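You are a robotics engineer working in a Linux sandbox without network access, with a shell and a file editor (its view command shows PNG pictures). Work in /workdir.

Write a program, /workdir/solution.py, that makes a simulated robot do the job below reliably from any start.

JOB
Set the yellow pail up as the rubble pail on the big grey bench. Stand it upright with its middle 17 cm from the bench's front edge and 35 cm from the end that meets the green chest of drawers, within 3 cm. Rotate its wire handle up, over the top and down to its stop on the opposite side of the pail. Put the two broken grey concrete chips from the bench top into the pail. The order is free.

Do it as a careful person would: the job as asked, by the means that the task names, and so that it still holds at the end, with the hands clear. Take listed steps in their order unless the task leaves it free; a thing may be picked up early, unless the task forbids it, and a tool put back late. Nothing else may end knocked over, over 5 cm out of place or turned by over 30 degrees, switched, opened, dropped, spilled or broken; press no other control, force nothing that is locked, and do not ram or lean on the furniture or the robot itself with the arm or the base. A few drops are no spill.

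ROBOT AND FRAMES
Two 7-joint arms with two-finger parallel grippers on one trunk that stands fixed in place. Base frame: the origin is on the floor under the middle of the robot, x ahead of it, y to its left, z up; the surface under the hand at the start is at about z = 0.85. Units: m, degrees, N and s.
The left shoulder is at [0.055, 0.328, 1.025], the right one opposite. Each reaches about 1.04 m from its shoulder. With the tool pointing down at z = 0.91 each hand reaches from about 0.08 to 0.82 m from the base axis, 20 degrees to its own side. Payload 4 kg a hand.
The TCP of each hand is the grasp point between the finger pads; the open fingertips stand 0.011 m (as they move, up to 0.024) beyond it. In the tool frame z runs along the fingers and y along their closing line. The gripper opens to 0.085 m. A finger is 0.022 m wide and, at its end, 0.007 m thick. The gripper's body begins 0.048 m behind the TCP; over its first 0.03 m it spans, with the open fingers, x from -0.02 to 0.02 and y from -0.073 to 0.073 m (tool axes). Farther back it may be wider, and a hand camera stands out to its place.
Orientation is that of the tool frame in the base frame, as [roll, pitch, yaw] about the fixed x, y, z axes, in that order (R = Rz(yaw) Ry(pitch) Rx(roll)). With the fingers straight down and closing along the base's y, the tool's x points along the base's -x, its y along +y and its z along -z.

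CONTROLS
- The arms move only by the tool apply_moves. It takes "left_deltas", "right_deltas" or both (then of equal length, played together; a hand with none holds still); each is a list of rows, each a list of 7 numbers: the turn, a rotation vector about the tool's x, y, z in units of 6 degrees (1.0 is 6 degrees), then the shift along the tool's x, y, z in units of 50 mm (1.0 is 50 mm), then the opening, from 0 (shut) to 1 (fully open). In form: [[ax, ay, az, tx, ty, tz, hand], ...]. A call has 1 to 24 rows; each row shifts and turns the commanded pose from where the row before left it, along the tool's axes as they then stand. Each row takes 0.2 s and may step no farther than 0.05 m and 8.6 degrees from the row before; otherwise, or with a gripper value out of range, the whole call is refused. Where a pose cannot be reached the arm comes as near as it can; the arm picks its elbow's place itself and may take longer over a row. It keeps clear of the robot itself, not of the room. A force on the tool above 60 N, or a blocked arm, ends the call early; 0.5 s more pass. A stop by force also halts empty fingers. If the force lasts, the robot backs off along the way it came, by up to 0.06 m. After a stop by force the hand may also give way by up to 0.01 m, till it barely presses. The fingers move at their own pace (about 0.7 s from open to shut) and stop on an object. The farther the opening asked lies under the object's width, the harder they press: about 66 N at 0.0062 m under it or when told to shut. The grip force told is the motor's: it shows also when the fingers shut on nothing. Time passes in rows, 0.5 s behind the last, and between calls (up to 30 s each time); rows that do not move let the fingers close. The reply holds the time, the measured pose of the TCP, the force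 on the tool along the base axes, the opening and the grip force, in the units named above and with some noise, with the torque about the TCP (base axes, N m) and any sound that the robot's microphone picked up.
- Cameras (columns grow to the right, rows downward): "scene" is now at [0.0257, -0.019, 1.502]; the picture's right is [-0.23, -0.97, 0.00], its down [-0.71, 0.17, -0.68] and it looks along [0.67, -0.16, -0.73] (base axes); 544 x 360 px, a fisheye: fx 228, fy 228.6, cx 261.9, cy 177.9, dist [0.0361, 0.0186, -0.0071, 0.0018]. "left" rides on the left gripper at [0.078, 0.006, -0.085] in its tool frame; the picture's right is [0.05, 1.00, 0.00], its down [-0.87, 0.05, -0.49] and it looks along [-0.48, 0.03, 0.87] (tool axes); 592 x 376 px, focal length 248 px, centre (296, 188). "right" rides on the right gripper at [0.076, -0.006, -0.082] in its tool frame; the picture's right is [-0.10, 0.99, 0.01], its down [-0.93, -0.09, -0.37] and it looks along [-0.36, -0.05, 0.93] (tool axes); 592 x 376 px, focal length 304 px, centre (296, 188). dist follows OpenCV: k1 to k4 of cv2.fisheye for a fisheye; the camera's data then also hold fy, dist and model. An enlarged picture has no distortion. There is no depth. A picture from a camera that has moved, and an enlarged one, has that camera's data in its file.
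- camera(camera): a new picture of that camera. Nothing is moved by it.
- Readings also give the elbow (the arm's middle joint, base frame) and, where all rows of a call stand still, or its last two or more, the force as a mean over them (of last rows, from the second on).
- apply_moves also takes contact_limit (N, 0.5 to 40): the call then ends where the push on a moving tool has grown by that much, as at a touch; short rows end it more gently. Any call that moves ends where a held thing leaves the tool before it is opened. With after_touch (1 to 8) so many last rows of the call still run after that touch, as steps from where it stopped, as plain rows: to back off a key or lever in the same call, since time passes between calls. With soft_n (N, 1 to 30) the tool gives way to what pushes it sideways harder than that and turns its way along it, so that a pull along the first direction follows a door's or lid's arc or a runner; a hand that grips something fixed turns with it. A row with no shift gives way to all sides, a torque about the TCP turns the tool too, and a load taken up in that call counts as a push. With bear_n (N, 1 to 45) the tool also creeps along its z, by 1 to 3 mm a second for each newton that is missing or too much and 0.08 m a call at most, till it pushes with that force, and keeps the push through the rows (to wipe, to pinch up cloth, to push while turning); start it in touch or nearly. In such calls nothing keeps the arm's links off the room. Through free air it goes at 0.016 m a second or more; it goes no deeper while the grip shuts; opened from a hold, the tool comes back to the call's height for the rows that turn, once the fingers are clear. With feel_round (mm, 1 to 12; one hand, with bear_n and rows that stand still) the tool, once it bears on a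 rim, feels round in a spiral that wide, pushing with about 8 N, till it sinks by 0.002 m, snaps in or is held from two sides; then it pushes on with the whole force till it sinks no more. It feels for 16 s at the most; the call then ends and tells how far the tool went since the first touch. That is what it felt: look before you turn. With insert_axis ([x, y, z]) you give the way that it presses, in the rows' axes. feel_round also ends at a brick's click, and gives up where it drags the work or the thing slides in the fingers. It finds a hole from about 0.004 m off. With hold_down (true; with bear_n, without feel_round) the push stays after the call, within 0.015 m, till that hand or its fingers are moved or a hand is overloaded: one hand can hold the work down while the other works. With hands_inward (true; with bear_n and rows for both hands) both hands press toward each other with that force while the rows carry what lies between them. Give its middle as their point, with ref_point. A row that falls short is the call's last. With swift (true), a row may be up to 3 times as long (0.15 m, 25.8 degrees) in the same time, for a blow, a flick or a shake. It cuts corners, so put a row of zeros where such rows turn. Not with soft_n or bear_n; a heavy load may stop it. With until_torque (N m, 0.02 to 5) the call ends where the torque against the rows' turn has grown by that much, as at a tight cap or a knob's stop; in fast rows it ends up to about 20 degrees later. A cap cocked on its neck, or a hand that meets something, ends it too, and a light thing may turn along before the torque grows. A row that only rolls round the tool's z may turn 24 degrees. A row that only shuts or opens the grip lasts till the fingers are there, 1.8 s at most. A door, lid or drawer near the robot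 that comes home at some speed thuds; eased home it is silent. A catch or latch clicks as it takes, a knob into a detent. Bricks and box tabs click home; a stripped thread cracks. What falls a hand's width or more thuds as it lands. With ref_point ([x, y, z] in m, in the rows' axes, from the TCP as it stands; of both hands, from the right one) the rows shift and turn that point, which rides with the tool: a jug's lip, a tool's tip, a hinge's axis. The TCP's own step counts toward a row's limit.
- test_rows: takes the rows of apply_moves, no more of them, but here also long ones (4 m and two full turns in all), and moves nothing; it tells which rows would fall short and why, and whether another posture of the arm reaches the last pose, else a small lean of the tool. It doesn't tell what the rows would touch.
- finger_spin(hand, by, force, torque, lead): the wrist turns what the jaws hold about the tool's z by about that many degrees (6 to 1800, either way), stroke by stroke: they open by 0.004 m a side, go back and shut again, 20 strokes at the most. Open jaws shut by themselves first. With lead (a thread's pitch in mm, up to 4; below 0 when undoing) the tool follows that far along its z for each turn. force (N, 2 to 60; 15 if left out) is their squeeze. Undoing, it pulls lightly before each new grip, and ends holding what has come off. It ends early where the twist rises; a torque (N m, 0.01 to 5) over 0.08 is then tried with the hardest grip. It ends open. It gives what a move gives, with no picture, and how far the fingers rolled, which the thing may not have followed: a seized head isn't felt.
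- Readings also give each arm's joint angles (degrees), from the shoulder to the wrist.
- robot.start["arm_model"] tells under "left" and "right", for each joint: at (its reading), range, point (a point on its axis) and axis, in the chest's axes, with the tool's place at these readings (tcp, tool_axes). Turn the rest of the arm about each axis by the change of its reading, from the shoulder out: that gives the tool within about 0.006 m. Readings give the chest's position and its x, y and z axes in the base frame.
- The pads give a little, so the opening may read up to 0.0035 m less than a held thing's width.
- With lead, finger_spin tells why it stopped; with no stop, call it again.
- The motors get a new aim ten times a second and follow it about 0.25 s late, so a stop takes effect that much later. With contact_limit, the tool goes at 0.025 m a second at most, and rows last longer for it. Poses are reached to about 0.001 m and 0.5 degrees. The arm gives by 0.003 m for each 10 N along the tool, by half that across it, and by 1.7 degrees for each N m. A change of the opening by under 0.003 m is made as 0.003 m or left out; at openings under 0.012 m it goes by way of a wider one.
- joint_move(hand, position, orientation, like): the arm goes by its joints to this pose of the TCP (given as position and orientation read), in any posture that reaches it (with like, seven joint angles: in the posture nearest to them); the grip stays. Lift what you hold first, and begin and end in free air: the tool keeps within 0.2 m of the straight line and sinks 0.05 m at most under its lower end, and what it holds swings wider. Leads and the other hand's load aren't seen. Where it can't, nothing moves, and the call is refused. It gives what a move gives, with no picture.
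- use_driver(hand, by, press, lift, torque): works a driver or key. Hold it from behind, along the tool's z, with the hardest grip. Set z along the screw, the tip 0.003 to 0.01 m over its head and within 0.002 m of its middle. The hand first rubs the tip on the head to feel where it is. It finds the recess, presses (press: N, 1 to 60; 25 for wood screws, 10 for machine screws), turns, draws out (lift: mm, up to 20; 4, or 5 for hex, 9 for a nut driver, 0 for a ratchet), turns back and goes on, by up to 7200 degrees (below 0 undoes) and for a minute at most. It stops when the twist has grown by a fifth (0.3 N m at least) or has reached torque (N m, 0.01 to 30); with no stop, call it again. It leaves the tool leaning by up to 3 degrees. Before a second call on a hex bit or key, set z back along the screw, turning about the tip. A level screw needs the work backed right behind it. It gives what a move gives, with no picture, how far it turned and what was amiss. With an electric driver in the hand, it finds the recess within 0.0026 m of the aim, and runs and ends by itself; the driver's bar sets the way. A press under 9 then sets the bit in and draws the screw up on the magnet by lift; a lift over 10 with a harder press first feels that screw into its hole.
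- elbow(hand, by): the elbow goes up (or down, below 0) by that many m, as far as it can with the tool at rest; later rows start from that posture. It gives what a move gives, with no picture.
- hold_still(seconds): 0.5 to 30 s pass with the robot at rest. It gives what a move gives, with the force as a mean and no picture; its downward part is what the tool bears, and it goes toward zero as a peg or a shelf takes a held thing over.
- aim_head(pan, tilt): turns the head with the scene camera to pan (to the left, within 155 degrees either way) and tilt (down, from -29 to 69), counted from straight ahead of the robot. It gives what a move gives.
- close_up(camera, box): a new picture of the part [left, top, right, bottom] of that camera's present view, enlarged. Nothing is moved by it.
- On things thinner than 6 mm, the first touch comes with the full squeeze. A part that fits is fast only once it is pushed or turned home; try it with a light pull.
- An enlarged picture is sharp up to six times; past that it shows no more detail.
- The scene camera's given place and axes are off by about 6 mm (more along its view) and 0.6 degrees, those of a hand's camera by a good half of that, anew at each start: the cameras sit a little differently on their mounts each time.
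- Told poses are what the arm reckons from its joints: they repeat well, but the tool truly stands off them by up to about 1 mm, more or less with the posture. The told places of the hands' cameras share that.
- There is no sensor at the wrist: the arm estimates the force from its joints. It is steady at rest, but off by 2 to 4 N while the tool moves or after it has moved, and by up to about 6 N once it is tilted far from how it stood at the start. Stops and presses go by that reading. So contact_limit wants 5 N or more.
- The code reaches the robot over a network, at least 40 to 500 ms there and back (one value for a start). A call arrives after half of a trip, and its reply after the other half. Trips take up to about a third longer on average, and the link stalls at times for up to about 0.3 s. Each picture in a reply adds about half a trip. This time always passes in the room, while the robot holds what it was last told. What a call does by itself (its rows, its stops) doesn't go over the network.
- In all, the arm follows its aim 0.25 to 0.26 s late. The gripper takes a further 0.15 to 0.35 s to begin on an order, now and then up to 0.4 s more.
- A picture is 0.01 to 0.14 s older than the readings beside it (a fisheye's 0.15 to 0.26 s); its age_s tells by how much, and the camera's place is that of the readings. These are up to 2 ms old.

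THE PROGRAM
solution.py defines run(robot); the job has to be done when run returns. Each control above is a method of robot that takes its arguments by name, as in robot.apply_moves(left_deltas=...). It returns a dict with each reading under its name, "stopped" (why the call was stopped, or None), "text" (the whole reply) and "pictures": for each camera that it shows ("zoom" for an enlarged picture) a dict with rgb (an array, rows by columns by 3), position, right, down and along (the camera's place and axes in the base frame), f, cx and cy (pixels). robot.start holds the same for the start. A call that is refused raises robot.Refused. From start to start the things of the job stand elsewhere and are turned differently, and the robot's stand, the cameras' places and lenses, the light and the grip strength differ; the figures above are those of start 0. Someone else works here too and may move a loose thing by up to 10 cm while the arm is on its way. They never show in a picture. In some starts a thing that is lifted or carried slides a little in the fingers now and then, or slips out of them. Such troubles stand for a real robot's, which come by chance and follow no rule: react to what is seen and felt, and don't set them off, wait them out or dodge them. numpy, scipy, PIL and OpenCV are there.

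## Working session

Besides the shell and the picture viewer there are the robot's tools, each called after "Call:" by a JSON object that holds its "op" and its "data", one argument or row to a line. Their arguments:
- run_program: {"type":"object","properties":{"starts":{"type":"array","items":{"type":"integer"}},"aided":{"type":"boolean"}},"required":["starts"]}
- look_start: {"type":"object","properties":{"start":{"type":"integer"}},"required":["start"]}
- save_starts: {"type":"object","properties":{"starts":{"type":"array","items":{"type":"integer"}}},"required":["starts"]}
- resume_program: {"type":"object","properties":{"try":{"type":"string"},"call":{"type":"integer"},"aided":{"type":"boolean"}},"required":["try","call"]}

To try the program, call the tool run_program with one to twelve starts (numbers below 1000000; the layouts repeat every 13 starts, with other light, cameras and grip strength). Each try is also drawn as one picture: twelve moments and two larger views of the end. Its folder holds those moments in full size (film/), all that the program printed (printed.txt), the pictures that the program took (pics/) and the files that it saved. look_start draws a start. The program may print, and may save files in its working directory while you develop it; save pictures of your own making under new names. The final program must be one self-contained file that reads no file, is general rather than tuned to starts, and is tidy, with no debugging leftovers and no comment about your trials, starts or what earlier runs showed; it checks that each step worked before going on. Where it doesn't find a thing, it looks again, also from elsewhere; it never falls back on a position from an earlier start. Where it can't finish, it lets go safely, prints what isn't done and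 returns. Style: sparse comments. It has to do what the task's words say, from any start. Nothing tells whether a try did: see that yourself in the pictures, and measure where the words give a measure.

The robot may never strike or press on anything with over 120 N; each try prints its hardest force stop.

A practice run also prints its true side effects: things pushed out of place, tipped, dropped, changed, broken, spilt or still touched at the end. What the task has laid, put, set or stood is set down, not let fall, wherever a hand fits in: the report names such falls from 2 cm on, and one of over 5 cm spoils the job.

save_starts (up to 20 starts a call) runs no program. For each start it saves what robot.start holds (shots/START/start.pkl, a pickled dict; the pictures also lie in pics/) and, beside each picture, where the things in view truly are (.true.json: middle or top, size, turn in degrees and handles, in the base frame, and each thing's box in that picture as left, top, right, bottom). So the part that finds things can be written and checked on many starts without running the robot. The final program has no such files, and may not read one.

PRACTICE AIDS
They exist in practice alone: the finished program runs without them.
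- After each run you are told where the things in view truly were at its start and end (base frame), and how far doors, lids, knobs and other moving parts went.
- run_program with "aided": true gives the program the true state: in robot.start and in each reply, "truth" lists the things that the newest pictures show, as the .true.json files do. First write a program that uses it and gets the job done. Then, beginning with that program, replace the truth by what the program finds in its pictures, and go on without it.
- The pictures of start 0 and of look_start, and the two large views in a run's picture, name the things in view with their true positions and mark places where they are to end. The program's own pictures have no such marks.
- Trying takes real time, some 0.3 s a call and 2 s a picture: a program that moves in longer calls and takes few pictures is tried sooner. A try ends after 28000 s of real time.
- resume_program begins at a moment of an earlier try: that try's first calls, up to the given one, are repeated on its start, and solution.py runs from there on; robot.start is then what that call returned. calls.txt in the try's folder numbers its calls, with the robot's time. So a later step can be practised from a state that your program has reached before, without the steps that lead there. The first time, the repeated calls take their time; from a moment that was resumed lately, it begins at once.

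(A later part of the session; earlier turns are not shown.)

```bash
cd /workdir && cat dev/plan.py dev/job.py
```

```text
# ---------------------------------------------------------------- ways for the hands

def way_to_chip(arm, chip, pail, height, patch=None):
    """The cost of the best way down to a chip, and the way; None if there is none."""
    out = bearing(chip.middle - arm.shoulder)
    room = patch.room_round(chip) if patch else None
    ways = []
    for spin, tilt in product(out + np.arange(-135, 136, 15), (0, -10, 10, -20, 20, 30, 40, 48)):
        axes = tool_axes(spin, spin, tilt)
        tip = at_height(chip.middle + 0.009 * axes[:, 2], pail.foot[2] + 0.003 + 0.011 * abs(axes[2, 0]))
        grasp = tip - fingertip(0.03) * axes[:, 2], axes
        if arm.ease([grasp])[0] < 3:
            continue
        way = arm.descent(grasp, height)
        poses = densely(way, 0.04)
        middles, radii = arm.balls(poses, ROUND_CHIP)
        ease, gap = arm.ease(poses).min(), pail.clearance(middles, radii)
        if ease < 2 or gap < 0.012:
            continue
        cost = abs(tilt) / 10 + 250 * chip.oblong * np.sin(np.radians(spin - chip.lengthwise)) ** 2 + abs(spin - out) / 200
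        cost += max(8 - ease, 0) / 3 + 150 * max(0.035 - gap, 0)
        if patch:
            low = middles[..., 2] - radii < pail.foot[2] + 0.075
            cost += 400 * max(0.012 - (patch.view.sample(room, middles, 1) - radii)[low].min(), 0)
        ways.append((cost, way))
    return min(ways, key=lambda entry: entry[0], default=None)


def way_into_pail(arm, pail, height, taken):
    """The cost of the best way down to a free place on the pail's floor, and the way; None if there is none."""
    out = bearing(pail.foot - arm.shoulder)
    spots = np.vstack([pail.point(out + np.arange(0.0, 360, step), radius, pail.FLOOR)
                       for radius, step in ((0, 360), (0.08, 60), (0.15, 45))])
    spots = [spot for spot in spots if all(span(spot - other) > 0.042 for other in taken)]
    ways = []
    for spot, spin, tilt in product(spots, out + np.arange(-135, 136, 45), (0, 8, 16)):
        axes = tool_axes(spin, out, tilt)
        bottom = spot - fingertip(0.03) * axes[:, 2], axes
        if arm.ease([bottom])[0] < 3:
            continue
        way = arm.descent(bottom, height)
        poses = densely(way, 0.04)
        middles, radii = arm.balls(poses, 0.055)
        ease, gap = arm.ease(poses).min(), pail.clearance(middles, radii)
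        beside = min([span(middles[-1, :2] - other).min() for other in taken], default=1)
        if ease > 2 and gap > 0.008:
            ways.append((150 * max(0.035 - gap, 0) + 200 * max(0.042 - beside, 0) + tilt / 20 + abs(spin - out) / 300, way))
    return min(ways, key=lambda entry: entry[0], default=None)


def rim_grasp(pail, toward, facing, lean):
    """Fingers astride the wall; they slant more than it does, as the pail sags in them."""
    spin = toward + 90 * facing
    axes = turn(heading(toward + 90), 12) @ tool_axes(spin, spin, lean)
    return pail.point(toward, 0.466, pail.HEIGHT) - 0.028 * np.cos(np.radians(lean)) * UP, axes


@dataclass
class Fork:
    """Poses of fingers astride the handle's grip. Angles count from the level on the side where it lay."""
    pail: Pail
    side: float
    facing: int  # which way along the handle's axis the fingers lean
    lean: float
    droop: float  # how far they point down at the two stops
    further: float = 0.0  # from the pivot

    def spoke(self, angle):
        return heading(angle)[:2] @ [heading(self.pail.spout + self.side), UP]

    @property
    def pivot(self):
        return self.pail.point(0.0, 0, Pail.PIVOT)

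    def under(self, angle, opening=WIDE_FORK, play=0.0, short=0.0):
        """The lower fingertip bears the grip, reaching only so far that it passes the rim."""
        slope = self.droop + angle * (1 - self.droop / 90)
        back, upward = self.spoke(slope), self.spoke(slope + 90) * np.sign(90 - angle)
        axis = self.facing * heading(self.pail.spout + self.side + 90)
        cos, sin = heading(self.lean)[:2]
        z, x = sin * axis - cos * back, sin * back + cos * axis
        grip = self.pivot + (Pail.HANDLE * self.pail.size - 0.002 + self.further) * self.spoke(angle)
        tip = grip - (GRIP + play) * upward + (short - GRIP * np.tan(np.radians(abs(slope - angle)))) * back
        return tip + opening / 2 * upward - fingertip(opening) * z + 0.011 * x, np.c_[x, np.cross(z, x), z]

    def approach(self, angle):
        """From above to just under the grip on its stop."""
        before, axes = self.under(angle, play=0.008, short=0.045)
        return [(at_height(before, self.pail.mouth[2] + 0.1), axes), (before, axes), self.under(angle, play=0.008)]

    def arc(self, first, last):
        return [self.under(angle) for angle in np.linspace(first, last, (last - first) // 8 + 2)]

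    def swing(self, pose, by):
        """The way of a hand that holds the grip fast."""
        turns = [turn(np.cross(self.spoke(0), UP), angle) for angle in np.linspace(0, by, by // 6)[1:]]
        return [(self.pivot + q @ (pose[0] - self.pivot), q @ pose[1]) for q in turns]


def best_fork(arms, pail, side):
    """The arm and the fork that lay the handle over most easily; None if the pail stands ill for it."""
    options = []
    for arm, lean, droop in product(arms, (12, 24, 36, 48), (22, 34)):
        fork = Fork(pail, side, np.sign(heading(pail.spout + side + 90) @ (pail.foot - arm.shoulder)), lean, droop)
        ease = arm.ease(fork.approach(-3) + fork.arc(-3, 183) + fork.approach(183)
                        + fork.swing(fork.under(18, 2 * GRIP), 86)).min()
        if ease > 2:
            options.append((min(ease, 12) - lean / 24 + droop / 4, arm, fork))
    return max(options, key=lambda option: option[0])[1:] if options else None


def best_carry(arms, pail, side, goal, spouts):
    """The arm and the hand's poses that bring the pail nearest to the goal, with its spout toward a given bearing."""
    options = []
    free = [a + side + 180 for a in range(-60, 61, 15) if abs(wrap(a + side + 180)) > 20]
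    twists = [wrap(spout - pail.spout) * part for spout in spouts for part in (1, 0.7, 0.4)] + [0]
    for arm, toward, facing, lean in product(arms, free, (1, -1), (0, 12, 24, 36)):
        grasp = rim_grasp(pail, pail.spout + toward, facing, lean)
        if arm.ease([grasp])[0] < 5:
            continue
        for share, twist in product((1, 0.7, 0.4), twists):
            carried = []
            for k in np.linspace(0, 1, 9):
                spun = turn(UP, k * twist)
                carried.append((pail.foot + k * share * (goal - pail.foot) + spun @ (grasp[0] - pail.foot), spun @ grasp[1]))
            ease = arm.ease(carried + [shifted(carried[k], -0.07 * carried[k][1][:, 2]) for k in (0, -1)]).min()
            turn_left = min(abs(wrap(spout - pail.spout - twist)) for spout in spouts)
            way_left = (1 - share) * span(goal - pail.foot)
            if ease > 2:
                options.append((turn_left / 5 + 30 * way_left + lean / 20 + abs(twist) / 100 - min(ease, 12) / 4, arm, carried))
    require(options, "the pail's rim is out of reach")
    return min(options, key=lambda option: option[0])[1:]


# ---------------------------------------------------------------- the job

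class Job:
    def __init__(self, robot):
        state = dict(robot.start)
        self.robot = robot
        self.arms = [Arm(robot, state, name) for name in ("left", "right")]
        self.head = Head(robot, state)
        self.sight = Sight()
        self.pail = self.bench = self.aim = self.side = self.first_side = None
        self.inside, self.not_chips, self.calibrated = [], [], set()
        self.fork_further = 0.0

    @property
    def height(self):
        """The level at which a hand passes over the pail."""
        return self.pail.mouth[2] + 0.07

    @property
    def goal(self):
        return self.bench.point(FROM_END, FROM_FRONT)

    def unfold(self):
        """From any posture to elbows up and hands out at the sides."""
        for arm in self.arms:
            place, axes = arm.pose
            arm.move([(at_height(place, max(place[2], arm.rest[0][2])), axes)])
            arm.swing_to(arm.rest)

    def use(self, chosen=None):
        """Parks every arm but this one."""
        for arm in self.arms:
            if arm is not chosen and np.linalg.norm(arm.pose[0] - arm.rest[0]) > 0.02:
                arm.travel(arm.rest)
                if abs(arm.swivel) > 25:
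                    arm.swing_to(arm.rest)
        return chosen

    def nearest(self, place):
        return min(self.arms, key=lambda arm: span(place - arm.shoulder))

    def look_round(self):
        self.use()
        return [self.head.look(at_height(0.7 * heading(pan), self.sight.level)) for pan in (-50, 0, 50)]

    def patch_by_head(self, place):
        return Patch(self.sight.true(self.head.close_up(place, 0.22)), self.bench)

    def patch_by_hand(self, arm, place, spin=0.0):
        self.use(arm).travel(arm.viewpoint(place, self.height + 0.01, spin))
        return Patch(self.sight.true(enlarged(self.robot, arm.look(), place, 0.135)), self.bench)

    def inspect(self):
        """Measures the pail, and sees what lies in it and on which side its handle is."""
        guess, self.pail = self.pail or spot_pail(self.look_round(), self.sight.level, self.sight.size), None
        require(guess, "the pail is not to be seen")
        arm = self.use(self.nearest(guess.foot))
        views = []
        for spin in (0,) if arm in self.calibrated else (-75 * arm.side, 75 * arm.side):
            arm.opening = JAW
            arm.travel(arm.viewpoint(guess.mouth, guess.mouth[2] + 0.2, spin, 10))
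            views.append(arm.look())
        self.use()
        views.append(self.head.close_up(guess.point(0.0, 0, 0.5), 0.26))
        self.pail = self.sight.measure(views, guess)
        require(self.pail, "the pail could not be measured")
        self.calibrated.add(arm)
        self.inside = chips_inside(self.sight.true(views[0]), self.pail)
        self.side = handle_side(self.sight.true(views[-1]), self.pail)
        if self.first_side is None:
            self.first_side = self.side

    def pail_still(self):
        seen = self.sight.measure([self.head.close_up(self.pail.point(0.0, 0, 0.5), 0.26)], self.pail)
        if seen and span(seen.foot - self.pail.foot) > 0.005:
            self.pail = seen
            return False
        return True

    def survey(self):
        """Finds the bench's edges by eye and its height by touch."""
        views = self.look_round()
        self.bench = find_bench([self.sight.true(view) for view in views], self.pail.foot)
        require(self.bench, "the bench's corner is not to be seen")
        try:
            felt = self.feel_level()
        finally:
            self.bench = None
        self.sight.learn_level(felt)
        self.pail = Pail(at_height(self.pail.foot, self.sight.level), self.sight.size, self.pail.spout)
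        self.bench = find_bench([self.sight.true(view) for view in views], self.pail.foot)
        require(self.bench, "the bench's corner is not to be seen")

    def feel_level(self):
        patch = self.patch_by_head(self.goal)
        taken = np.vstack([patch.obstacles(), self.pail.point(np.arange(0.0, 360, 10), 0.7, 0)]
                          + [chip.middle for chip in patch.chips()])
        spots = [self.bench.point(FROM_END + along, FROM_FRONT) for along in (0, 0.06, -0.06, 0.15, -0.15, 0.27, -0.27)]
        spot = max(spots, key=lambda p: min(span(taken - p).min(), span(self.pail.foot - p) - 0.2, 0.08))
        arm = self.use(self.nearest(spot))
        way = arm.descent((spot + fingertip(0.02) * UP, tool_axes(bearing(spot - arm.shoulder))), self.height)
        arm.opening = 0.02
        with arm.reaching(way):
            require(arm.move(way[1:-1]), "something is in the way to the bench top")
            touched = arm.touch(shifted(way[-1], -0.025 * UP))
            felt = arm.pose[0][2] - fingertip(0.02)
        require(touched and abs(felt - spot[2]) < 0.02, "the bench top was not felt where it is seen")
        return felt

    def chips_in_sight(self, thorough):
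        """The chips on the bench, likeliest first; if need be the hands' cameras help to look."""
        limit, chips = 30 if thorough else 16, []

        def note(patch):
            found = [replace(chip, doubt=chip.doubt + 9 * sum(span(chip.middle - p) < 0.03 for p in self.not_chips))
                     for chip in patch.chips()]
            found = sorted((chip for chip in chips + found if chip.doubt < limit), key=lambda chip: chip.doubt)
            chips[:] = [c for k, c in enumerate(found) if all(span(c.middle - other.middle) > 0.025 for other in found[:k])]
            return sum(chip.doubt < 14 for chip in chips) >= 2 - len(self.inside)

        self.use()
        places = [self.bench.point(along, deep) for deep in (0.2, 0.45) for along in (0.7, 0.3, 1.1)]
        if not any(note(self.patch_by_head(place)) for place in places) and thorough:
            places = [self.bench.point(along, deep) for deep in (0.36, 0.12, 0.55) for along in np.arange(0.15, 1.4, 0.3)]
            any(note(self.patch_by_hand(self.nearest(place), place)) for place in places
                if span(place - self.nearest(place).shoulder) < 0.95)
        return chips[:2 - len(self.inside)]

    def fetch_one(self, chips, may_relay):
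        """Puts the handiest chip into the pail, or else down where the other arm can take it over."""
        ways_in = {arm: way_into_pail(arm, self.pail, self.height, self.inside) for arm in self.arms}
        options = []
        for chip, arm in product(chips, self.arms):
            way = way_to_chip(arm, chip, self.pail, self.height)
            if way and (ways_in[arm] or may_relay):
                options.append((way[0] + (ways_in[arm][0] if ways_in[arm] else 6), chip, arm))
        if not options:
            return False
        _, chip, arm = min(options, key=lambda option: option[0])
        self.pick(arm, chip)
        if ways_in[arm]:
            self.put_in(arm, ways_in[arm])
        else:
            spot = self.bench.point(FROM_END + 0.3, FROM_FRONT) + fingertip(0.03) * UP
            self.put_down(arm, arm.descent((spot, arm.pose[1]), self.height))
        return True

    def pick(self, arm, guess):
        looked = sum(span(guess.middle - place) < 0.03 for place in self.not_chips)
        patch = self.patch_by_hand(arm, guess.middle, (0, 40, -40)[looked % 3])
        seen = [(chip.doubt + min(span(chip.middle - guess.middle) / 0.006, 9), chip) for chip in patch.chips()]
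        doubt, chip = min(seen, key=lambda entry: entry[0], default=(np.inf, None))
        if doubt > 24:
            self.not_chips.append(guess.middle)
            raise Trouble("a closer look showed no chip")
        plan = way_to_chip(arm, chip, self.pail, self.height, patch)
        require(plan, "there is no room to take the chip")
        way = plan[1]
        arm.opening = ROUND_CHIP
        with arm.reaching(way):
            require(arm.move(way[1:3]) and arm.move(way[3:], 0.01, contact_limit=8), "the hand met something near the chip")
            require(0.015 < arm.grip(0) < 0.052, "the fingers missed the chip")
        require(arm.width > 0.015, "the chip slipped out")

    def put_in(self, arm, plan):
        arm.travel(plan[1][0])
        if not self.pail_still():
            plan = way_into_pail(arm, self.pail, self.height, [])
            require(plan, "the pail has moved out of reach")
        self.put_down(arm, plan[1])

    def put_down(self, arm, way):
        with arm.reaching(way):
            require(arm.width > 0.015, "the chip slipped out")
            require(arm.move(way[1:-1], 0.015, contact_limit=9), "the hand met something on its way down")
            require(arm.touch(shifted(way[-1], -0.012 * UP)), "the chip was not felt to land")
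            arm.move([shifted(arm.pose, 0.001 * UP)])
            arm.grip(arm.width + 0.008, arm.width + 0.022)

    def choose_place(self, chips):
        """The freest point close by the goal, and how high the pail has to be lifted to get there."""
        start = self.pail.foot
        if span(start - self.goal) < 0.25:
            return self.goal if self.aim is None else self.aim, LOW_LIFT
        self.use()
        things = np.vstack([self.patch_by_head(place).obstacles() for place in (self.goal, (start + self.goal) / 2)])
        things = np.vstack([things[span(things - start) > 0.2]] + [chip.middle for chip in chips])

        def room(place):
            return span(things - place).min(initial=1) - 0.385 * self.pail.size

        places = [self.goal + shift * heading(toward) for shift in (0, 0.004, 0.008, 0.012) for toward in range(0, 360, 20)]
        place = max(places, key=lambda place: min(room(place), 0.012))
        clear = all(room(p) > 0.015 for p in np.linspace(start, place, 20)[:-5])
        return place, LOW_LIFT if clear else HIGH_LIFT

    def carry(self, chips):
        """Takes the pail to its place by the rim, turned so that the handle's axis points at the nearer arm."""
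        self.aim, lift = self.choose_place(chips)
        across = bearing(self.aim - self.nearest(self.aim).shoulder) + 90
        spouts = [self.pail.spout] if self.laid_over else [across, across + 180]
        arm, carried = best_carry(self.arms, self.pail, self.side, self.aim, spouts)
        way = self.use(arm).descent(carried[0], self.height)
        arm.opening = ROUND_RIM
        arm.travel(way[0])
        try:
            require(self.pail_still() and arm.move(way[1:], 0.01, contact_limit=7) and self.pail_still(), "the pail has moved")
            require(0.003 < arm.grip(0.04, 0.025, 0.015, 0) < 0.018, "the fingers missed the pail's rim")
            moved = (arm.move([shifted(carried[0], lift * UP)], 0.004)
                     and arm.move([shifted(pose, lift * UP) for pose in carried[1:]], 0.025, 5))
            place, axes = arm.pose
            self.pail.foot = at_height(place + axes @ carried[0][1].T @ (self.pail.foot - carried[0][0]), self.sight.level)
            arm.touch((at_height(place, carried[0][0][2] - 0.001), axes))
            require(moved, "the pail did not come all the way")
        finally:
            arm.grip(*np.linspace(arm.width, ROUND_RIM, 9)[1:])
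            arm.move(arm.descent(arm.pose, self.height)[-2::-1], 0.012)

    def lay_over(self, arm, slants):
        rising, over, sinking = fork_way(self.pail, self.side, *slants, self.fork_further)
        arm.opening = WIDE_FORK
        self.use(arm).travel(rising[0])
        try:
            for pose in rising[1:3]:
                require(arm.move([pose], 0.01, contact_limit=8) and self.pail_still(), "the pail has moved")
            if not (arm.move(rising[3:7], 0.008) and self.pail_still()):
                self.fork_further += 0.003
                raise Trouble("the pail moved as the handle was lifted")
            require(arm.move(rising[7:], 0.012), "the handle's way is blocked")
            arm.grip(0.06, 0.045, NARROW_FORK)
            require(arm.move(over[:2], 0.02), "the handle's way is blocked")
            held = arm.grip(0.011) > 0.0135
            arm.grip(NARROW_FORK)
            if not held:
                self.fork_further -= 0.002
                raise Trouble("the handle did not come along")
        except Trouble:
            arm.opening = WIDE_FORK
            arm.withdraw(rising + over, 0.01)
            raise
        arm.move(over[2:] + sinking[:1], 0.02)
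        arm.grip(0.045, 0.06, WIDE_FORK)
        arm.move(sinking[1:-2], 0.008, contact_limit=8)
        arm.move(sinking[-2:], 0.015)

    @property
    def placed(self):
        return span(self.pail.foot - self.goal) < 0.02

    @property
    def laid_over(self):
        return self.side not in (None, self.first_side)

    def advance(self):
        """Sees how things stand and does the next step; true when none is left."""
        self.inspect()
        if not self.bench:
            self.survey()
        chips = self.chips_in_sight(self.placed and self.laid_over) if len(self.inside) < 2 else []
        if chips and self.fetch_one(chips, self.placed):
            return False
        require(self.side is not None, "the handle is not seen on either stop")
        if not self.placed:
            self.carry(chips)
        elif not self.laid_over:
            ease, arm, slants = best_fork(self.arms, self.pail, self.side)
            if ease > 2:
                self.lay_over(arm, slants)
            else:
                self.carry(chips)
        else:
            require(len(self.inside) >= 2, "a chip is not to be found within reach")
            return True
        return False


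def run(robot):
    job = Job(robot)
    job.unfold()
    for _ in range(10):
        try:
            if job.advance():
                print("Done")
                return
        except (Trouble, robot.Refused) as trouble:
            print(trouble)
```

```bash
cd /workdir && cat dev/pail.py dev/bench.py dev/chips.py
```

```text
# ---------------------------------------------------------------- seeing the pail

@dataclass
class Pail:
    foot: np.ndarray  # middle of its base
    size: float  # across the rim; its other measures are shares of this
    spout: float  # bearing

    LEVELS = np.r_[np.linspace(0.008, 0.9, 14), 0.917, 0.937]
    RADII = np.r_[np.linspace(0.371, 0.476, 14), 0.5, 0.494]
    HEIGHT, FLOOR, PIVOT, HANDLE = 0.947, 0.022, 0.874, 0.52

    def point(self, toward, radius, level):
        return self.foot + self.size * (radius * heading(toward) + level * UP)

    @property
    def mouth(self):
        return self.point(0.0, 0, self.HEIGHT)

    def clearance(self, middles, radii):
        """The least gap between the balls and the wall, with room for the handle outside it."""
        low, high = self.size * np.array([[0.36, 0], [0.475, self.HEIGHT]])
        p = np.stack([span(middles - self.foot), middles[..., 2] - self.foot[2]], -1)
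        share = np.clip((p - low) @ (high - low) / ((high - low) ** 2).sum(), 0, 1)
        wall = span(p - low - share[..., None] * (high - low)) - 0.004
        handle = span(p - self.size * np.array([self.HANDLE, self.PIVOT])) - 0.013
        return (np.minimum(wall, handle) - radii).min()

    def outline_miss(self, eye, rays):
        """The angle by which each ray passes outside the pail's outline."""
        length = (self.foot[2] + self.LEVELS * self.size - eye[2]) / np.minimum(rays[:, 2:], -0.01)
        p = (eye - self.foot)[:2] + length[..., None] * rays[:, None, :2]
        gap = span(p) - self.RADII * self.size
        gap[:, -2:] -= 0.033 * self.size * np.exp(-(wrap(bearing(p[:, -2:]) - self.spout) / 15) ** 2)
        steepness = abs(rays[:, 2:]) / np.hypot(rays[:, 2:], (unit(p) * rays[:, None, :2]).sum(-1))
        return (gap * steepness / abs(length)).min(1)


def yellowness(rgb):
    """Share and amount of yellow in each pixel, with the picture's colour cast taken out."""
    c = cv2.GaussianBlur(rgb.astype(np.float32), (0, 0), 0.8)
    dull = c[(c.min(2) > 0.68 * c.max(2)) & (c.min(2) > 50)]
    if len(dull) > 500:
        c /= np.median(dull / dull.mean(1, keepdims=True), axis=0)
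    r, g, b = cv2.split(c)
    amount = (r + g) / 2 - b
    return amount / ((r + g) / 2 + 12) * ((g > 0.6 * r) & (g < 1.2 * r)), amount


def yellow_outline(view):
    """The pixels on the edges of the big yellow patches."""
    share, amount = yellowness(view.rgb)
    mask = cv2.morphologyEx((share > 0.3).astype(np.uint8), cv2.MORPH_OPEN, np.ones((3, 3)))
    patches = cv2.findContours(mask, cv2.RETR_EXTERNAL, cv2.CHAIN_APPROX_NONE)[0]
    band = np.zeros_like(mask)
    cv2.drawContours(band, [p for p in patches if cv2.contourArea(p) > 1500], -1, 1, 5)
    edges = cv2.Canny(np.clip(amount + 30, 0, 255).astype(np.uint8), 25, 60, L2gradient=True)
    pixels = np.argwhere((edges > 0) & (band > 0))[:, ::-1]
    return np.random.default_rng(0).permutation(pixels)[:300].astype(float)


def spot_pail(views, level, size):
    """The rough place at which a pail's shape is yellow all over."""
    places = np.dstack(np.meshgrid(np.arange(0, 1.2, 0.01), np.arange(-1.1, 1.1, 0.01), [level])).reshape(-1, 3)
    model = Pail(np.zeros(3), 0.9 * size, 0.0)
    around = np.arange(0.0, 360, 20)
    shape = np.vstack([model.point(around, model.RADII[k], model.LEVELS[k]) for k in (0, 7, 15)])
    filled = np.max([v.sample(np.float32(yellowness(v.rgb)[0] > 0.3), places[:, None] + shape).mean(1) for v in views], 0)
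    if filled.max() < 0.7:
        return None
    best = (filled > filled.max() - 0.05) & (span(places - places[filled.argmax()]) < 0.08)
    return Pail(places[best].mean(0), size, 0.0)


class Sight:
    """Measures the pail by its outline, and learns from it how the cameras truly sit on their mounts."""

    MOUNTS = {"scene": slice(2, 8), "left": slice(8, 14), "right": slice(14, 20)}

    def __init__(self):
        mount = np.array([0.004, 0.004, 0.007, 0.007, 0.007, 0.007])
        self.known = np.r_[0.85, 0.28, np.zeros(18)]  # bench level, pail size, shift and turn of each camera
        self.spread = np.diag(np.r_[0.008, 0.03, mount, 0.55 * mount, 0.55 * mount] ** 2)

    @property
    def level(self):
        return self.known[0]

    @property
    def size(self):
        return self.known[1]

    def learn_level(self, felt):
        gain = self.spread[0] / (self.spread[0, 0] + 0.0007 ** 2)
        self.known = self.known + gain * (felt - self.level)
        self.spread = self.spread - np.outer(gain, self.spread[0])

    def true(self, view, known=None):
        mount = (self.known if known is None else known)[self.MOUNTS[view.camera]]
        view = copy(view)
        view.eye, view.axes = view.eye + mount[:3] @ view.axes, view.axes @ cv2.Rodrigues(mount[3:] @ view.axes)[0].T
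        return view

    def measure(self, views, guess):
        """The pail that fits the views, or None. A single view tells its place alone."""
        outlines = [yellow_outline(view) for view in views]
        if min(map(len, outlines)) < 100:
            return None
        fully = len(views) > 1
        root = np.linalg.cholesky(self.spread)

        def unpack(x):
            known = self.known + root @ x[3:] if fully else self.known
            return Pail(np.r_[x[:2] / 100, known[0]], known[1], wrap(10 * x[2]) if fully else guess.spout), known

        def misses(x):
            pail, known = unpack(x)
            seen = [self.true(view, known) for view in views]
            return [pail.outline_miss(v.eye, v.rays(edge)) * v.focal[0] for v, edge in zip(seen, outlines)]

        def cost(x, slack):
            miss = np.concatenate(misses(x)) / slack
            return np.r_[0.5 * np.sign(miss) * np.sqrt(np.log1p(miss ** 2)), x[3:]]

        x = start = np.r_[guess.foot[:2] * 100, np.zeros(21 * fully)]
        for slack in (12, 4, 1.5):
            x = least_squares(cost, x, args=(slack,), max_nfev=15).x
        if fully:
            x[2] = min(range(36), key=lambda spout: (cost(np.r_[x[:2], spout, x[3:]], 2) ** 2).sum())
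        fit = min((least_squares(cost, x0, args=(1,), max_nfev=20) for x0 in ([x] if fully else [x, start])),
                  key=lambda fit: fit.cost)
        pail, known = unpack(fit.x)
        for view, edge, miss in zip(views, outlines, misses(fit.x)):
            sides = bearing(edge[abs(miss) < 2] - view.pixels(pail.point(0.0, 0, 0.6)))
            if np.mean(np.histogram(sides, 24, (-180, 180))[0] > 1) < (0.5 if fully else 0.2):
                return None
        if fully:
            self.known = known
            self.spread = root @ np.linalg.inv(fit.jac.T @ fit.jac + 1e-6 * np.eye(len(x)))[3:, 3:] @ root.T
        return pail


def handle_side(view, pail):
    """The bearing, counted from the spout, toward which the handle lies on its stop; None if it can't be seen to."""
    around = bearing(view.eye - pail.foot) + np.arange(-50.0, 50)
    levels = np.r_[0.74, np.arange(0.81, 0.89, 0.004)]
    strip = view.sample(yellowness(view.rgb)[0], np.array([pail.point(around, 0.51, level) for level in levels]))
    wall, wire = strip[0] > 0.3, strip[1:].min(0) < 0.6 * strip[0]
    for side in (0, 180):
        across = np.cos(np.radians(around - pail.spout - side))
        telling = wall & (abs(across) > 0.08)
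        if telling.sum() > 25 and np.mean((wire == (across > 0))[telling]) > 0.85:
            return side
    return None

# ---------------------------------------------------------------- seeing the bench

@dataclass
class Bench:
    corner: np.ndarray  # on the top, where the front edge meets the chest of drawers
    inward: float  # bearing from the front edge to the back

    def point(self, along, deep):
        return (self.corner + np.multiply.outer(along, heading(self.inward - 90))
                + np.multiply.outer(deep, heading(self.inward)))

    def local(self, p):
        return (p - self.corner) @ heading(self.inward - 90), (p - self.corner) @ heading(self.inward)

    def holds(self, p, margin=0.0):
        along, deep = self.local(p)
        return (along > margin) & (along < 1.8 - margin) & (deep > margin) & (deep < 0.72 - margin)


def find_bench(views, pail_foot):
    """The corner where a long dark-to-grey edge meets a green-to-grey one at a right angle."""
    cell = 0.004
    steps = np.arange(-1.5, 1.5, cell)
    n = len(steps)
    origin = pail_foot[2] * UP
    grid = Bench(origin, 0.0).point(*np.meshgrid(steps, steps))
    weights = [np.maximum(unit(grid - v.eye) @ v.axes[2], 0.05)[..., None] ** 12 for v in views]
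    plan = sum(w * v.sample(v.rgb, grid) for v, w in zip(views, weights)) / sum(weights)
    r, g, b = cv2.split(np.log(plan + 10).astype(np.float32))
    layers = cv2.merge([(r + g + b) / 3, g - 0.65 * r - 0.35 * b])

    def best_corner(inward):
        turned = cv2.warpAffine(layers, cv2.getRotationMatrix2D((n / 2, n / 2), inward, 1), (n, n))
        light, green = cv2.blur(turned[..., 0], (3, 1)), cv2.blur(turned[..., 1], (3, 5))
        front = np.tanh(np.maximum(np.roll(light, -1, 0) - np.roll(light, 1, 0), 0) / 0.4)
        seam = sum(np.clip(np.roll(green, k, 1) - np.roll(green, -k, 1), 0, top) / top
                   for k, top in ((2, 0.15), (8, 0.07))) / 2
        score = cv2.blur(front, (280, 1), anchor=(0, 0)) * cv2.blur(seam, (1, 130), anchor=(0, 0))
        along, deep = Bench(origin, inward).local(pail_foot)
        score *= np.outer((steps > max(deep - 0.7, 0.1)) & (steps < deep), steps < along)
        row, col = np.unravel_index(score.argmax(), score.shape)
        return score[row, col], inward, steps[col], steps[row]

    rough = max(best_corner(float(a)) for a in range(-90, 91, 2))[1]
    score, inward, along, deep = max(best_corner(rough + a) for a in np.arange(-2, 2.1, 0.25))
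    return Bench(Bench(origin, inward).point(along, deep), inward) if score > 0.06 else None


# ---------------------------------------------------------------- seeing the chips

@dataclass
class Chip:
    middle: np.ndarray
    lengthwise: float  # bearing
    oblong: float  # length less width
    doubt: float


class Patch:
    """An enlarged view of a part of the bench top."""

    def __init__(self, view, bench):
        self.view, self.level = view, bench.corner[2] + CHIP / 2
        rgb = view.rgb.astype(np.float32)
        self.light = cv2.GaussianBlur(np.log(rgb.mean(2) + 10), (0, 0), 1.0)
        tint = np.log(cv2.GaussianBlur(rgb, (0, 0), 2) + 10)
        self.tint = tint - tint.mean(2, keepdims=True)
        self.gradient = (cv2.Sobel(self.light, -1, 1, 0) + 1j * cv2.Sobel(self.light, -1, 0, 1)) / 8
        self.pixels = np.dstack(np.indices(self.light.shape)[::-1]).astype(float)
        self.ground = view.on_level(self.pixels, self.level)
        self.scale = (self.ground - view.eye) @ view.axes[2] / view.focal[0]
        self.yellow = cv2.dilate((yellowness(view.rgb)[0] > 0.4).astype(np.uint8), np.ones((9, 9))) > 0
        self.top = bench.holds(self.ground, 0.008) & ~self.yellow
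        slope = abs(self.gradient)
        plain = self.top & (cv2.blur(slope, (15, 15)) < 0.025) & (self.light > np.log(55))
        if plain.sum() < 2000:
            plain[:], self.top[:] = True, False
        self.light -= np.median(self.light[plain])
        self.tint -= np.median(self.tint[plain], 0)
        self.sharp = np.clip((slope - 0.018 - np.median(slope[plain])) / 0.04, 0, 1) * self.top
        self.reach = 0.012 / np.median(self.scale[plain])

    def things(self, contrast, without=None):
        """The pixels that show anything but the bare top, the pail and the chip given."""
        edges = cv2.morphologyEx(self.light, cv2.MORPH_GRADIENT, np.ones((7, 7))) > contrast
        marked = self.top & (edges | (np.linalg.norm(self.tint, axis=2) > 0.2))
        if without:
            marked &= span(self.pixels - self.view.pixels(without.middle)) * self.scale > 0.03
        labels = ndimage.label(marked)[0]
        return marked & (np.bincount(labels.ravel())[labels] > self.reach ** 2)

    def room_round(self, chip):
        """For each pixel, how far it is from the chip's neighbours."""
        distance = cv2.distanceTransform(np.uint8(~self.things(0.22, chip)), cv2.DIST_L2, 5)
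        return np.float32(np.minimum(distance * self.scale, 1))

    def obstacles(self):
        return self.view.on_level(self.pixels[self.things(0.42)], self.level + 0.015)

    def chips(self):
        """Grey, chip-sized clusters of sharp facet edges that lie by themselves."""
        dense = cv2.GaussianBlur(self.sharp, (0, 0), self.reach)
        peaks = (dense == ndimage.maximum_filter(dense, int(2 * self.reach) + 1)) & (dense > 0.05) & self.top
        found = [self.chip_at(spot) for spot in np.argwhere(peaks)]
        return [chip for chip in found if chip and chip.doubt < 30]

    def chip_at(self, spot):
        scale = self.scale[tuple(spot)]
        box = tuple(slice(max(k - int(0.055 / scale), 0), k + int(0.055 / scale) + 1) for k in spot)
        xy, edge, light, tint = self.pixels[box], self.sharp[box], self.light[box], self.tint[box]
        centre = spot[::-1].astype(float)
        for _ in range(3):
            facets = (span(xy - centre) * scale < 0.026) & (edge > 0.3)
            shape = cv2.moments(cv2.convexHull(xy[facets].astype(np.float32))) if facets.sum() > 20 else {"m00": 0}
            if shape["m00"] < 20:
                return None
            centre = np.array([shape["m10"], shape["m01"]]) / shape["m00"]
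        radius = span(xy - centre) * scale
        disc, ring = radius < 0.019, (radius > 0.029) & (radius < 0.04)
        ring, beside_yellow = ring & self.top[box], self.yellow[box][ring].mean()
        if min(*centre, *(self.light.shape[::-1] - centre)) * scale < 0.025 or ring.sum() * scale ** 2 < 0.001:
            return None
        spread, axes = np.linalg.eigh([[shape["mu20"], shape["mu11"]], [shape["mu11"], shape["mu02"]]])
        width, length = 4 * scale * np.sqrt(abs(spread) / shape["m00"])
        ground_light, ground_tint = np.median(light[ring]), np.median(tint[ring], 0)
        dark, mid, bright = np.percentile(light[disc], [7, 50, 96]) - ground_light
        crowded = np.mean((abs(light[ring] - ground_light) > 0.25) | (edge[ring] > 0.6))
        coloured = np.percentile(np.linalg.norm(tint[disc] - ground_tint, axis=1), 70)
        parallel = abs(np.average(np.exp(2j * np.angle(self.gradient[box][facets])), weights=edge[facets]))
        traits = [  # as seen, as usual for a chip, leeway
            (edge[disc].mean(), 0.36, 0.12), (width, 0.033, 0.004), (length, 0.04, 0.005), (parallel, 0.15, 0.14),
            (dark, -0.44, 0.16), (mid, -0.09, 0.08), (bright, 0.13, 0.1), (coloured, 0.02, 0.025), (crowded, 0, 0.04),
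            (beside_yellow, 0, 0.08), (ground_light, 0, 0.12), (np.linalg.norm(ground_tint), 0, 0.015)]
        middle, onward = self.view.on_level(np.array([centre, centre + axes[:, 1]]), self.level)
        doubt = sum(((seen - usual) / leeway) ** 2 for seen, usual, leeway in traits)
        return Chip(middle, bearing(onward - middle), length - width, doubt)


def chips_inside(view, pail):
    """Where grey lumps lie on the pail's floor; one too long for a chip is two that touch."""
    steps = np.arange(-0.12, 0.12, 0.001)
    grid = pail.point(0.0, 0, pail.FLOOR) + np.dstack(np.meshgrid(steps, steps, [CHIP / 2]))
    floor = span(grid - pail.foot) < 0.375 * pail.size
    share = view.sample(yellowness(view.rgb)[0], grid, 1)
    labels, count = ndimage.label(floor & (share < 0.6 * np.median(share[floor])))
    places = []
    for lump in (grid[labels == k + 1] for k in range(count)):
        if 250 < len(lump) < 2800:
            along = (lump - lump.mean(0)) @ np.linalg.eigh(np.cov(lump.T))[1][:, -1]
            parts = [lump[along < 0], lump[along >= 0]] if np.ptp(along) > 0.054 else [lump]
            places += [part.mean(0) for part in parts]
    return places
```

```bash
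cd /workdir && cat dev/spy.py dev/t6.py lg.sh dev/off.py dev/data.py dev/ed.py; ls runs; grep -n "def fork_way" -A48 dev/v1_solution.py
```

```text
# ---- development only
import json, time, traceback
np.set_printoptions(precision=4, suppress=True, linewidth=200)
class Spy:
    def __init__(self, robot):
        self.robot = robot; self.start = robot.start; self.Refused = robot.Refused
        self.file = open('log.txt', 'w'); self.n = 0; self.T = {}; self.last = None
        self.take(robot.start)
    def say(self, *a):
        print(*a, file=self.file, flush=True)
    def take(self, r):
        new = {}
        for t in r.get('truth') or []:
            new.setdefault(t['name'] + (str(t['size'][0]) if t['name'] == 'concrete chip' else ''), t)
        self.T.update(new)
        return new
    def __getattr__(self, name):
        def call(**k):
            self.n += 1
            try:
                r = getattr(self.robot, name)(**k)
            except self.Refused as e:
                self.say(self.n, name, 'REFUSED', e); raise
            new = self.take(r)
            h = k.get('hand') or next((s for s in ('left', 'right') if s + '_deltas' in k), None)
            if h and 'clock' in r:
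                std = ('clock', 'left_', 'right_', 'chest', 'head pan')
                extra = [l[:160] for l in r['text'].split('\n') if not l.startswith(std) and 'allow a turn' not in l]
                self.say(' ', self.n, r['clock'], name[:5], h[0], [round(v, 4) for v in r[h + '_position']], 'F', r[h + '_contact_force'], 'w', r[h + '_width'], 'q', [round(v) for v in r[h + '_joint angles']], extra or '', 'STOP' if r['stopped'] else '')
            elif name in ('camera', 'close_up'):
                b = new.get('bucket', {}); g = new.get('second bucket handle', {})
                self.say(' ', self.n, name, k['camera'], *(['T', b.get('centre'), b.get('yaw'), b.get('tilt'), g.get('now')] if b else []), *[t['centre'] for n, t in new.items() if 'chip' in n])
                if self.T:
                    json.dump(self.T, open('truth.json', 'w'))
            return r
        return call

def brief(x):
    if isinstance(x, Arm): return x.name
    if isinstance(x, Chip): return 'chip(%s d%.1f l%.0f o%.3f)' % (x.middle[:2].round(3), x.doubt, x.lengthwise, x.oblong)
    if isinstance(x, Pail): return 'pail(%s s%.4f yaw%.1f)' % (x.foot, x.size, wrap(x.spout - 90))
    if isinstance(x, (list, tuple)): return '[' + ' '.join(brief(v) for v in x if not isinstance(v, list)) [:200] + ']'
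    if isinstance(x, np.ndarray) and x.ndim > 1: return ''
    if isinstance(x, float): return '%.4f' % x
    return str(x)

_run = run
def run(robot):
    spy = Spy(robot)
    def watch(name):
        inner = getattr(Job, name)
        def call(self, *a, **k):
            try:
                r = inner(self, *a, **k)
            except Trouble as e:
                spy.say('!', spy.n, name, e); raise
            except Exception:
                spy.say('!', traceback.format_exc()); raise
            if name == 'inspect':
                spy.say('#', spy.n, name, brief(self.pail), 'side', self.side, 'in', brief([(p - self.pail.foot)[:2].round(3) for p in self.inside]), 'off %.4f' % span(self.pail.foot - self.goal) if self.bench else '')
                json.dump(dict(known=self.sight.known.tolist(), pail=[*self.pail.foot, self.pail.size, self.pail.spout]), open('sight_%03d.json' % spy.n, 'w'))
            elif name == 'survey':
                spy.say('#', spy.n, name, 'goal', self.goal, self.bench.inward, brief(self.pail))
            elif name != 'pail_still' or not r:
                spy.say('#', spy.n, name, *map(brief, a[:1] if name == 'put_down' else a), '->', brief(r))
            return r
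        setattr(Job, name, call)
    for name in 'inspect pail_still survey feel_level chips_in_sight pick put_in put_down choose_place carry lay_over recover'.split():
        if hasattr(Job, name): watch(name)
    if robot.start.get('truth'):
        touch = Arm.touch
        def seen_touch(self, pose):
            if self.width < 0.015: spy.camera(camera=self.name)
            r = touch(self, pose)
            if self.width < 0.015: spy.camera(camera=self.name)
            return r
        Arm.touch = seen_touch
    _run(spy)
    spy.say('# end cpu %.0f' % time.process_time())

def run(robot):
    spy = Spy(robot)
    state = dict(robot.start)
    state.setdefault('arm_model', MODEL); state.setdefault('chest position', [0, 0, 1.025])
    state.update(spy.hold_still(seconds=0.5))
    arm = Arm(spy, state, 'left')
    def tp():
        spy.camera(camera='left'); T = spy.T['bucket']
        return Pail(at_height(T['centre'], T['foot_top_z'][0]), 0.2991, T['yaw'] + 90)
    spy.camera(camera='scene')
    for lean, droop, further in ((48, 34, 0), (36, 34, 0.003), (36, 22, 0), (36, 34, -0.003)):
        pail = tp()
        side = 180 if spy.T['second bucket handle']['now'] > 0 else 0
        fork = Fork(pail, side, np.sign(heading(pail.spout + side + 90) @ (pail.foot - arm.shoulder)), lean, droop, further)
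        spy.say('==', lean, droop, further)
        arm.opening = WIDE_FORK
        way = fork.approach(-3)
        arm.travel(way[0]); arm.move(way[1:], 0.01)
        arm.move(fork.arc(-1, 18), 0.008); tp()
        ws = np.linspace(WIDE_FORK, 2 * GRIP, 20)[1:]
        arm.move_and_grip([fork.under(18, w) for w in ws], ws)
        spy.say('== w', arm.grip(0.011)); fork.pail = tp()
        arm.move(fork.swing(arm.pose, 86), 0.02); fork.pail = tp(); spy.say('== w', arm.width, state['left_contact_force'])
        arm.grip(NARROW_FORK)
        arm.move([fork.under(118)], 0.01); tp()
        arm.grip(0.045, 0.06, WIDE_FORK); tp()
        arm.move(fork.arc(118, 140), 0.012); tp()
        arm.move(fork.arc(140, 160), 0.012); fork.pail = tp()
        arm.move(fork.arc(160, 178), 0.008); tp()
        arm.move(fork.approach(183)[::-1], 0.01); tp()
MODEL = {'left': {'at': [-108.09, -18.71, -79.34, 89.85, -18.41, 93.52, -151.82], 'range': [[-175.0, 175.0], [-126.0, 126.0], [-175.0, 175.0], [2.0, 145.0], [-175.0, 175.0], [-117.0, 117.0], [-175.0, 175.0]], 'point': [[0.06, 0.33, -0.1284], [0.0549, 0.3283, 0.0], [0.0698, 0.2622, 0.1993], [0.0937, 0.1928, 0.3965], [0.2801, 0.2856, 0.4074], [0.3734, 0.3354, 0.4139], [0.3735, 0.3353, 0.2465]], 'axis': [[0.0, 0.0, -1.0], [-0.9506, -0.3105, 0.0], [0.0996, -0.305, 0.9471], [-0.4649, 0.8273, 0.3153], [0.88, 0.4709, 0.0619], [-0.4718, 0.8817, 0.0], [0.0004, 0.0002, -1.0]], 'slides': [False, False, False, False, False, False, False], 'tcp': [0.3736, 0.3353, 0.1044], 'tool_axes': [[-1.0, 0.0005, -0.0004], [0.0005, 1.0, 0.0002], [0.0004, 0.0002, -1.0]]}, 'right': {'at': [39.11, 24.97, 66.63, 72.03, -22.98, 96.83, -157.57], 'range': [[-175.0, 175.0], [-126.0, 126.0], [-175.0, 175.0], [2.0, 145.0], [-175.0, 175.0], [-117.0, 117.0], [-175.0, 175.0]],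 'point': [[0.06, -0.33, -0.1284], [0.0634, -0.3342, 0.0], [0.1363, -0.2831, 0.1907], [0.2078, -0.2218, 0.379], [0.4015, -0.2956, 0.4016], [0.4987, -0.3356, 0.4143], [0.499, -0.3356, 0.2469]], 'axis': [[0.0, 0.0, 1.0], [-0.6308, 0.7759, 0.0], [-0.3276, -0.2663, -0.9065], [0.3955, 0.8327, -0.3875], [-0.9173, 0.3797, -0.1204], [0.3825, 0.924, 0.0], [-0.0014, 0.0006, 1.0]], 'slides': [False, False, False, False, False, False, False], 'tcp': [0.4992, -0.3357, 0.1048], 'tool_axes': [[-1.0, 0.0011, -0.0014], [0.0011, 1.0, -0.0006], [0.0014, -0.0006, -1.0]]}}
#!/bin/sh
# lg.sh run [from_pattern]: short log
sed -n "/${2:-.}/,\$p" /workdir/runs/$1/log.txt | sed -E 's/\["stopped in row ([0-9]+)[^]]*$/stop\1/; s/\["stopped in row ([0-9]+).*/stop\1/; s/ q \[[^]]*\]//; s/(T \[[^]]*\] [-0-9.]+ [0-9.]+ [-0-9.None]+).*/\1/; s/apply //; s/close_up/cu/; s/, / /g' | cut -c1-170
import sys,time,pickle; sys.path.insert(0,'/workdir/dev')
from core import *; from data import *
for f in ('pail','bench','chips','plan'): exec(open(f'/workdir/dev/{f}.py').read())
np.set_printoptions(precision=3,suppress=True,linewidth=170)
S=pickle.load(open('/workdir/dev/sights.pkl','rb'))
st=pickle.load(open('/workdir/shots/0/start.pkl','rb')); arms=[Arm(None,st,n) for n in ('left','right')]
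PAILS={}
for d in RUNS:
    T=truth(d)['bucket']; PAILS[int(d.split('start')[1])]=Pail(at_height(T['centre'],T['foot_top_z'][0]),T['size'][0],T['yaw']+90)
import glob,json,cv2,numpy as np,os
def pic(f):
    p=json.load(open(f[:-4]+'.json')); p['rgb']=cv2.imread(f)[...,::-1]; return p
def pics(d,kind): return sorted(glob.glob(f'{d}/pics/*_{kind}.png'))
def truth(d): return json.load(open(sorted(glob.glob(d+'/truth_*.json'))[-1]))
RUNS=sorted(glob.glob('/workdir/runs/010_start*'),key=lambda d:int(d.split('start')[1]))
def _g(x,y,yaw):
    a=np.radians(yaw); return (x-.6*np.cos(a)+.24*np.sin(a), y-.6*np.sin(a)-.24*np.cos(a))
GOALS={0:(.592,.177),1:(.574,.314),2:(.577,.224),3:(.625,.266),5:(.534,.243),6:(.627,.292),7:(.564,.210),8:(.279,.546),10:(.624,.268),
 4:_g(.889,-.315,-85),9:_g(.849,-.326,-89),11:_g(.834,-.327,-86),12:_g(.822,-.403,-91)}
CHIPS={0:[(.659,-.113),(.619,-.217)],1:[(.829,.058),(.674,-.006)],2:[(.718,-.367),(.661,-.131)],3:[(.876,-.112),(.543,.062)],4:[(.773,.048),(.648,-.066)],5:[(.745,-.058),(.558,.007)],6:[(.831,.077),(.63,-.01)],7:[(.806,-.114),(.487,-.079)],8:[(.504,.431),(.305,.307)],9:[(.762,-.004),(.641,-.079)],10:[(.634,-.033),(.488,.087)],11:[(.845,-.071),(.633,-.085)],12:[(.67,-.013),(.609,.006)]}
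INWARD={0:-5.25,1:5.25,2:-4,3:3.5,4:5.3,5:5,6:3,7:-1,8:40.5,9:1,10:.5,11:4.4,12:-1}
def sub(f,*pairs):
    p='/workdir/dev/'+f+'.py'; s=open(p).read()
    for a,b in zip(pairs[::2],pairs[1::2]):
        if isinstance(a,tuple):
            i=s.index(a[0]); j=s.index(a[1],i) if a[1] else len(s); s=s[:i]+b+s[j:]
        else:
            assert s.count(a)==1,(f,a,s.count(a)); s=s.replace(a,b)
    open(p,'w').write(s)
002_start1
003_start6
005_start6
006_start6
007_start6
008_start6
009_start3
009_start6
010_start0
010_start1
010_start10
010_start11
010_start12
010_start2
010_start3
010_start4
010_start5
010_start7
010_start8
010_start9
011_start0
011_start5
012_start0
012_start5
013_start1
013_start2
013_start4
013_start8
014_start2
015_start2
016_start2
679:def fork_way(pail, side, facing, lean, droop, further=0.0):
680-    """The poses of the open fingers that lift the handle's grip from one side, lead it over and lower it."""
681-    out, axis = heading(pail.spout + side), facing * heading(pail.spout + side + 90)
682-    cos, sin = heading(lean)[:2]
683-
684-    def spoke(deg):
685-        return heading(deg)[:2] @ [out, UP]
686-
687-    def fork(angle, opening, depth, play=0.0):
688-        slope = droop + angle * (1 - droop / 90)
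689-        back, onward = spoke(slope), spoke(slope + 90) * np.sign(90 - angle)
690-        z, x = sin * axis - cos * back, sin * back + cos * axis
691-        corner = fingertip(opening) * z - 0.011 * np.sign(sin) * x
692-        depth += GRIP * np.tan(np.radians(abs(slope - angle)))
693-        grip = pail.point(0.0, 0, pail.PIVOT) + (pail.HANDLE * pail.size + further) * spoke(angle)
694-        aside = (opening / 2 - GRIP - play) * (opening == WIDE_FORK)
695-        return grip + aside * onward - depth * back - corner, np.c_[x, np.cross(z, x), z]
696-
697-    steps = [(-3, -0.045, 0.008), (-3, 0, 0.008)] + [(angle, 0, 0) for angle in range(-1, 63, 9)]
698-    ends = [[fork(way(angle), WIDE_FORK, *more) for angle, *more in steps] for way in (float, lambda angle: 180 - angle)]
699-    rising, sinking = ([(at_height(end[0][0], pail.mouth[2] + 0.1), end[0][1])] + end for end in ends)
700-    return rising, [fork(angle, NARROW_FORK, 0.016) for angle in (82, 90, 98)], sinking[::-1]
701-
702-
703-def best_fork(arms, pail, side):
704-    """The ease of the best way to lay the handle over, the arm for it and the slants of its fingers."""
705-    options = []
706-    for arm, lean, droop in product(arms, (12, 24, 36, 48), (10, 22, 34)):
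707-        facing = np.sign(heading(pail.spout + side + 90) @ (pail.foot - arm.shoulder))
708-        ease = arm.ease(sum(fork_way(pail, side, facing, lean, droop), [])).min()
709-        options.append((min(ease, 15) - lean / 24 - droop / 12, ease, arm, (facing, lean, droop)))
710-    return max(options, key=lambda option: option[0])[1:]
711-
712-
713-def best_carry(arms, pail, side, goal, spouts):
714-    """The arm and the hand's poses that bring the pail nearest to the goal, with its spout toward a given bearing."""
715-    options = []
716-    free = [a + side + 180 for a in range(-60, 61, 15) if abs(wrap(a + side + 180)) > 20]
717-    twists = [wrap(spout - pail.spout) * part for spout in spouts for part in (1, 0.7, 0.4)] + [0]
718-    for arm, toward, facing, lean in product(arms, free, (1, -1), (0, 12, 24, 36)):
719-        grasp = rim_grasp(pail, pail.spout + toward, facing, lean)
720-        if arm.ease([grasp])[0] < 5:
721-            continue
722-        for share, twist in product((1, 0.7, 0.4), twists):
723-            carried = []
724-            for k in np.linspace(0, 1, 9):
725-                spun = turn(UP, k * twist)
726-                carried.append((pail.foot + k * share * (goal - pail.foot) + spun @ (grasp[0] - pail.foot), spun @ grasp[1]))
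727-            ease = arm.ease(carried + [shifted(carried[k], -0.07 * carried[k][1][:, 2]) for k in (0, -1)]).min()
```

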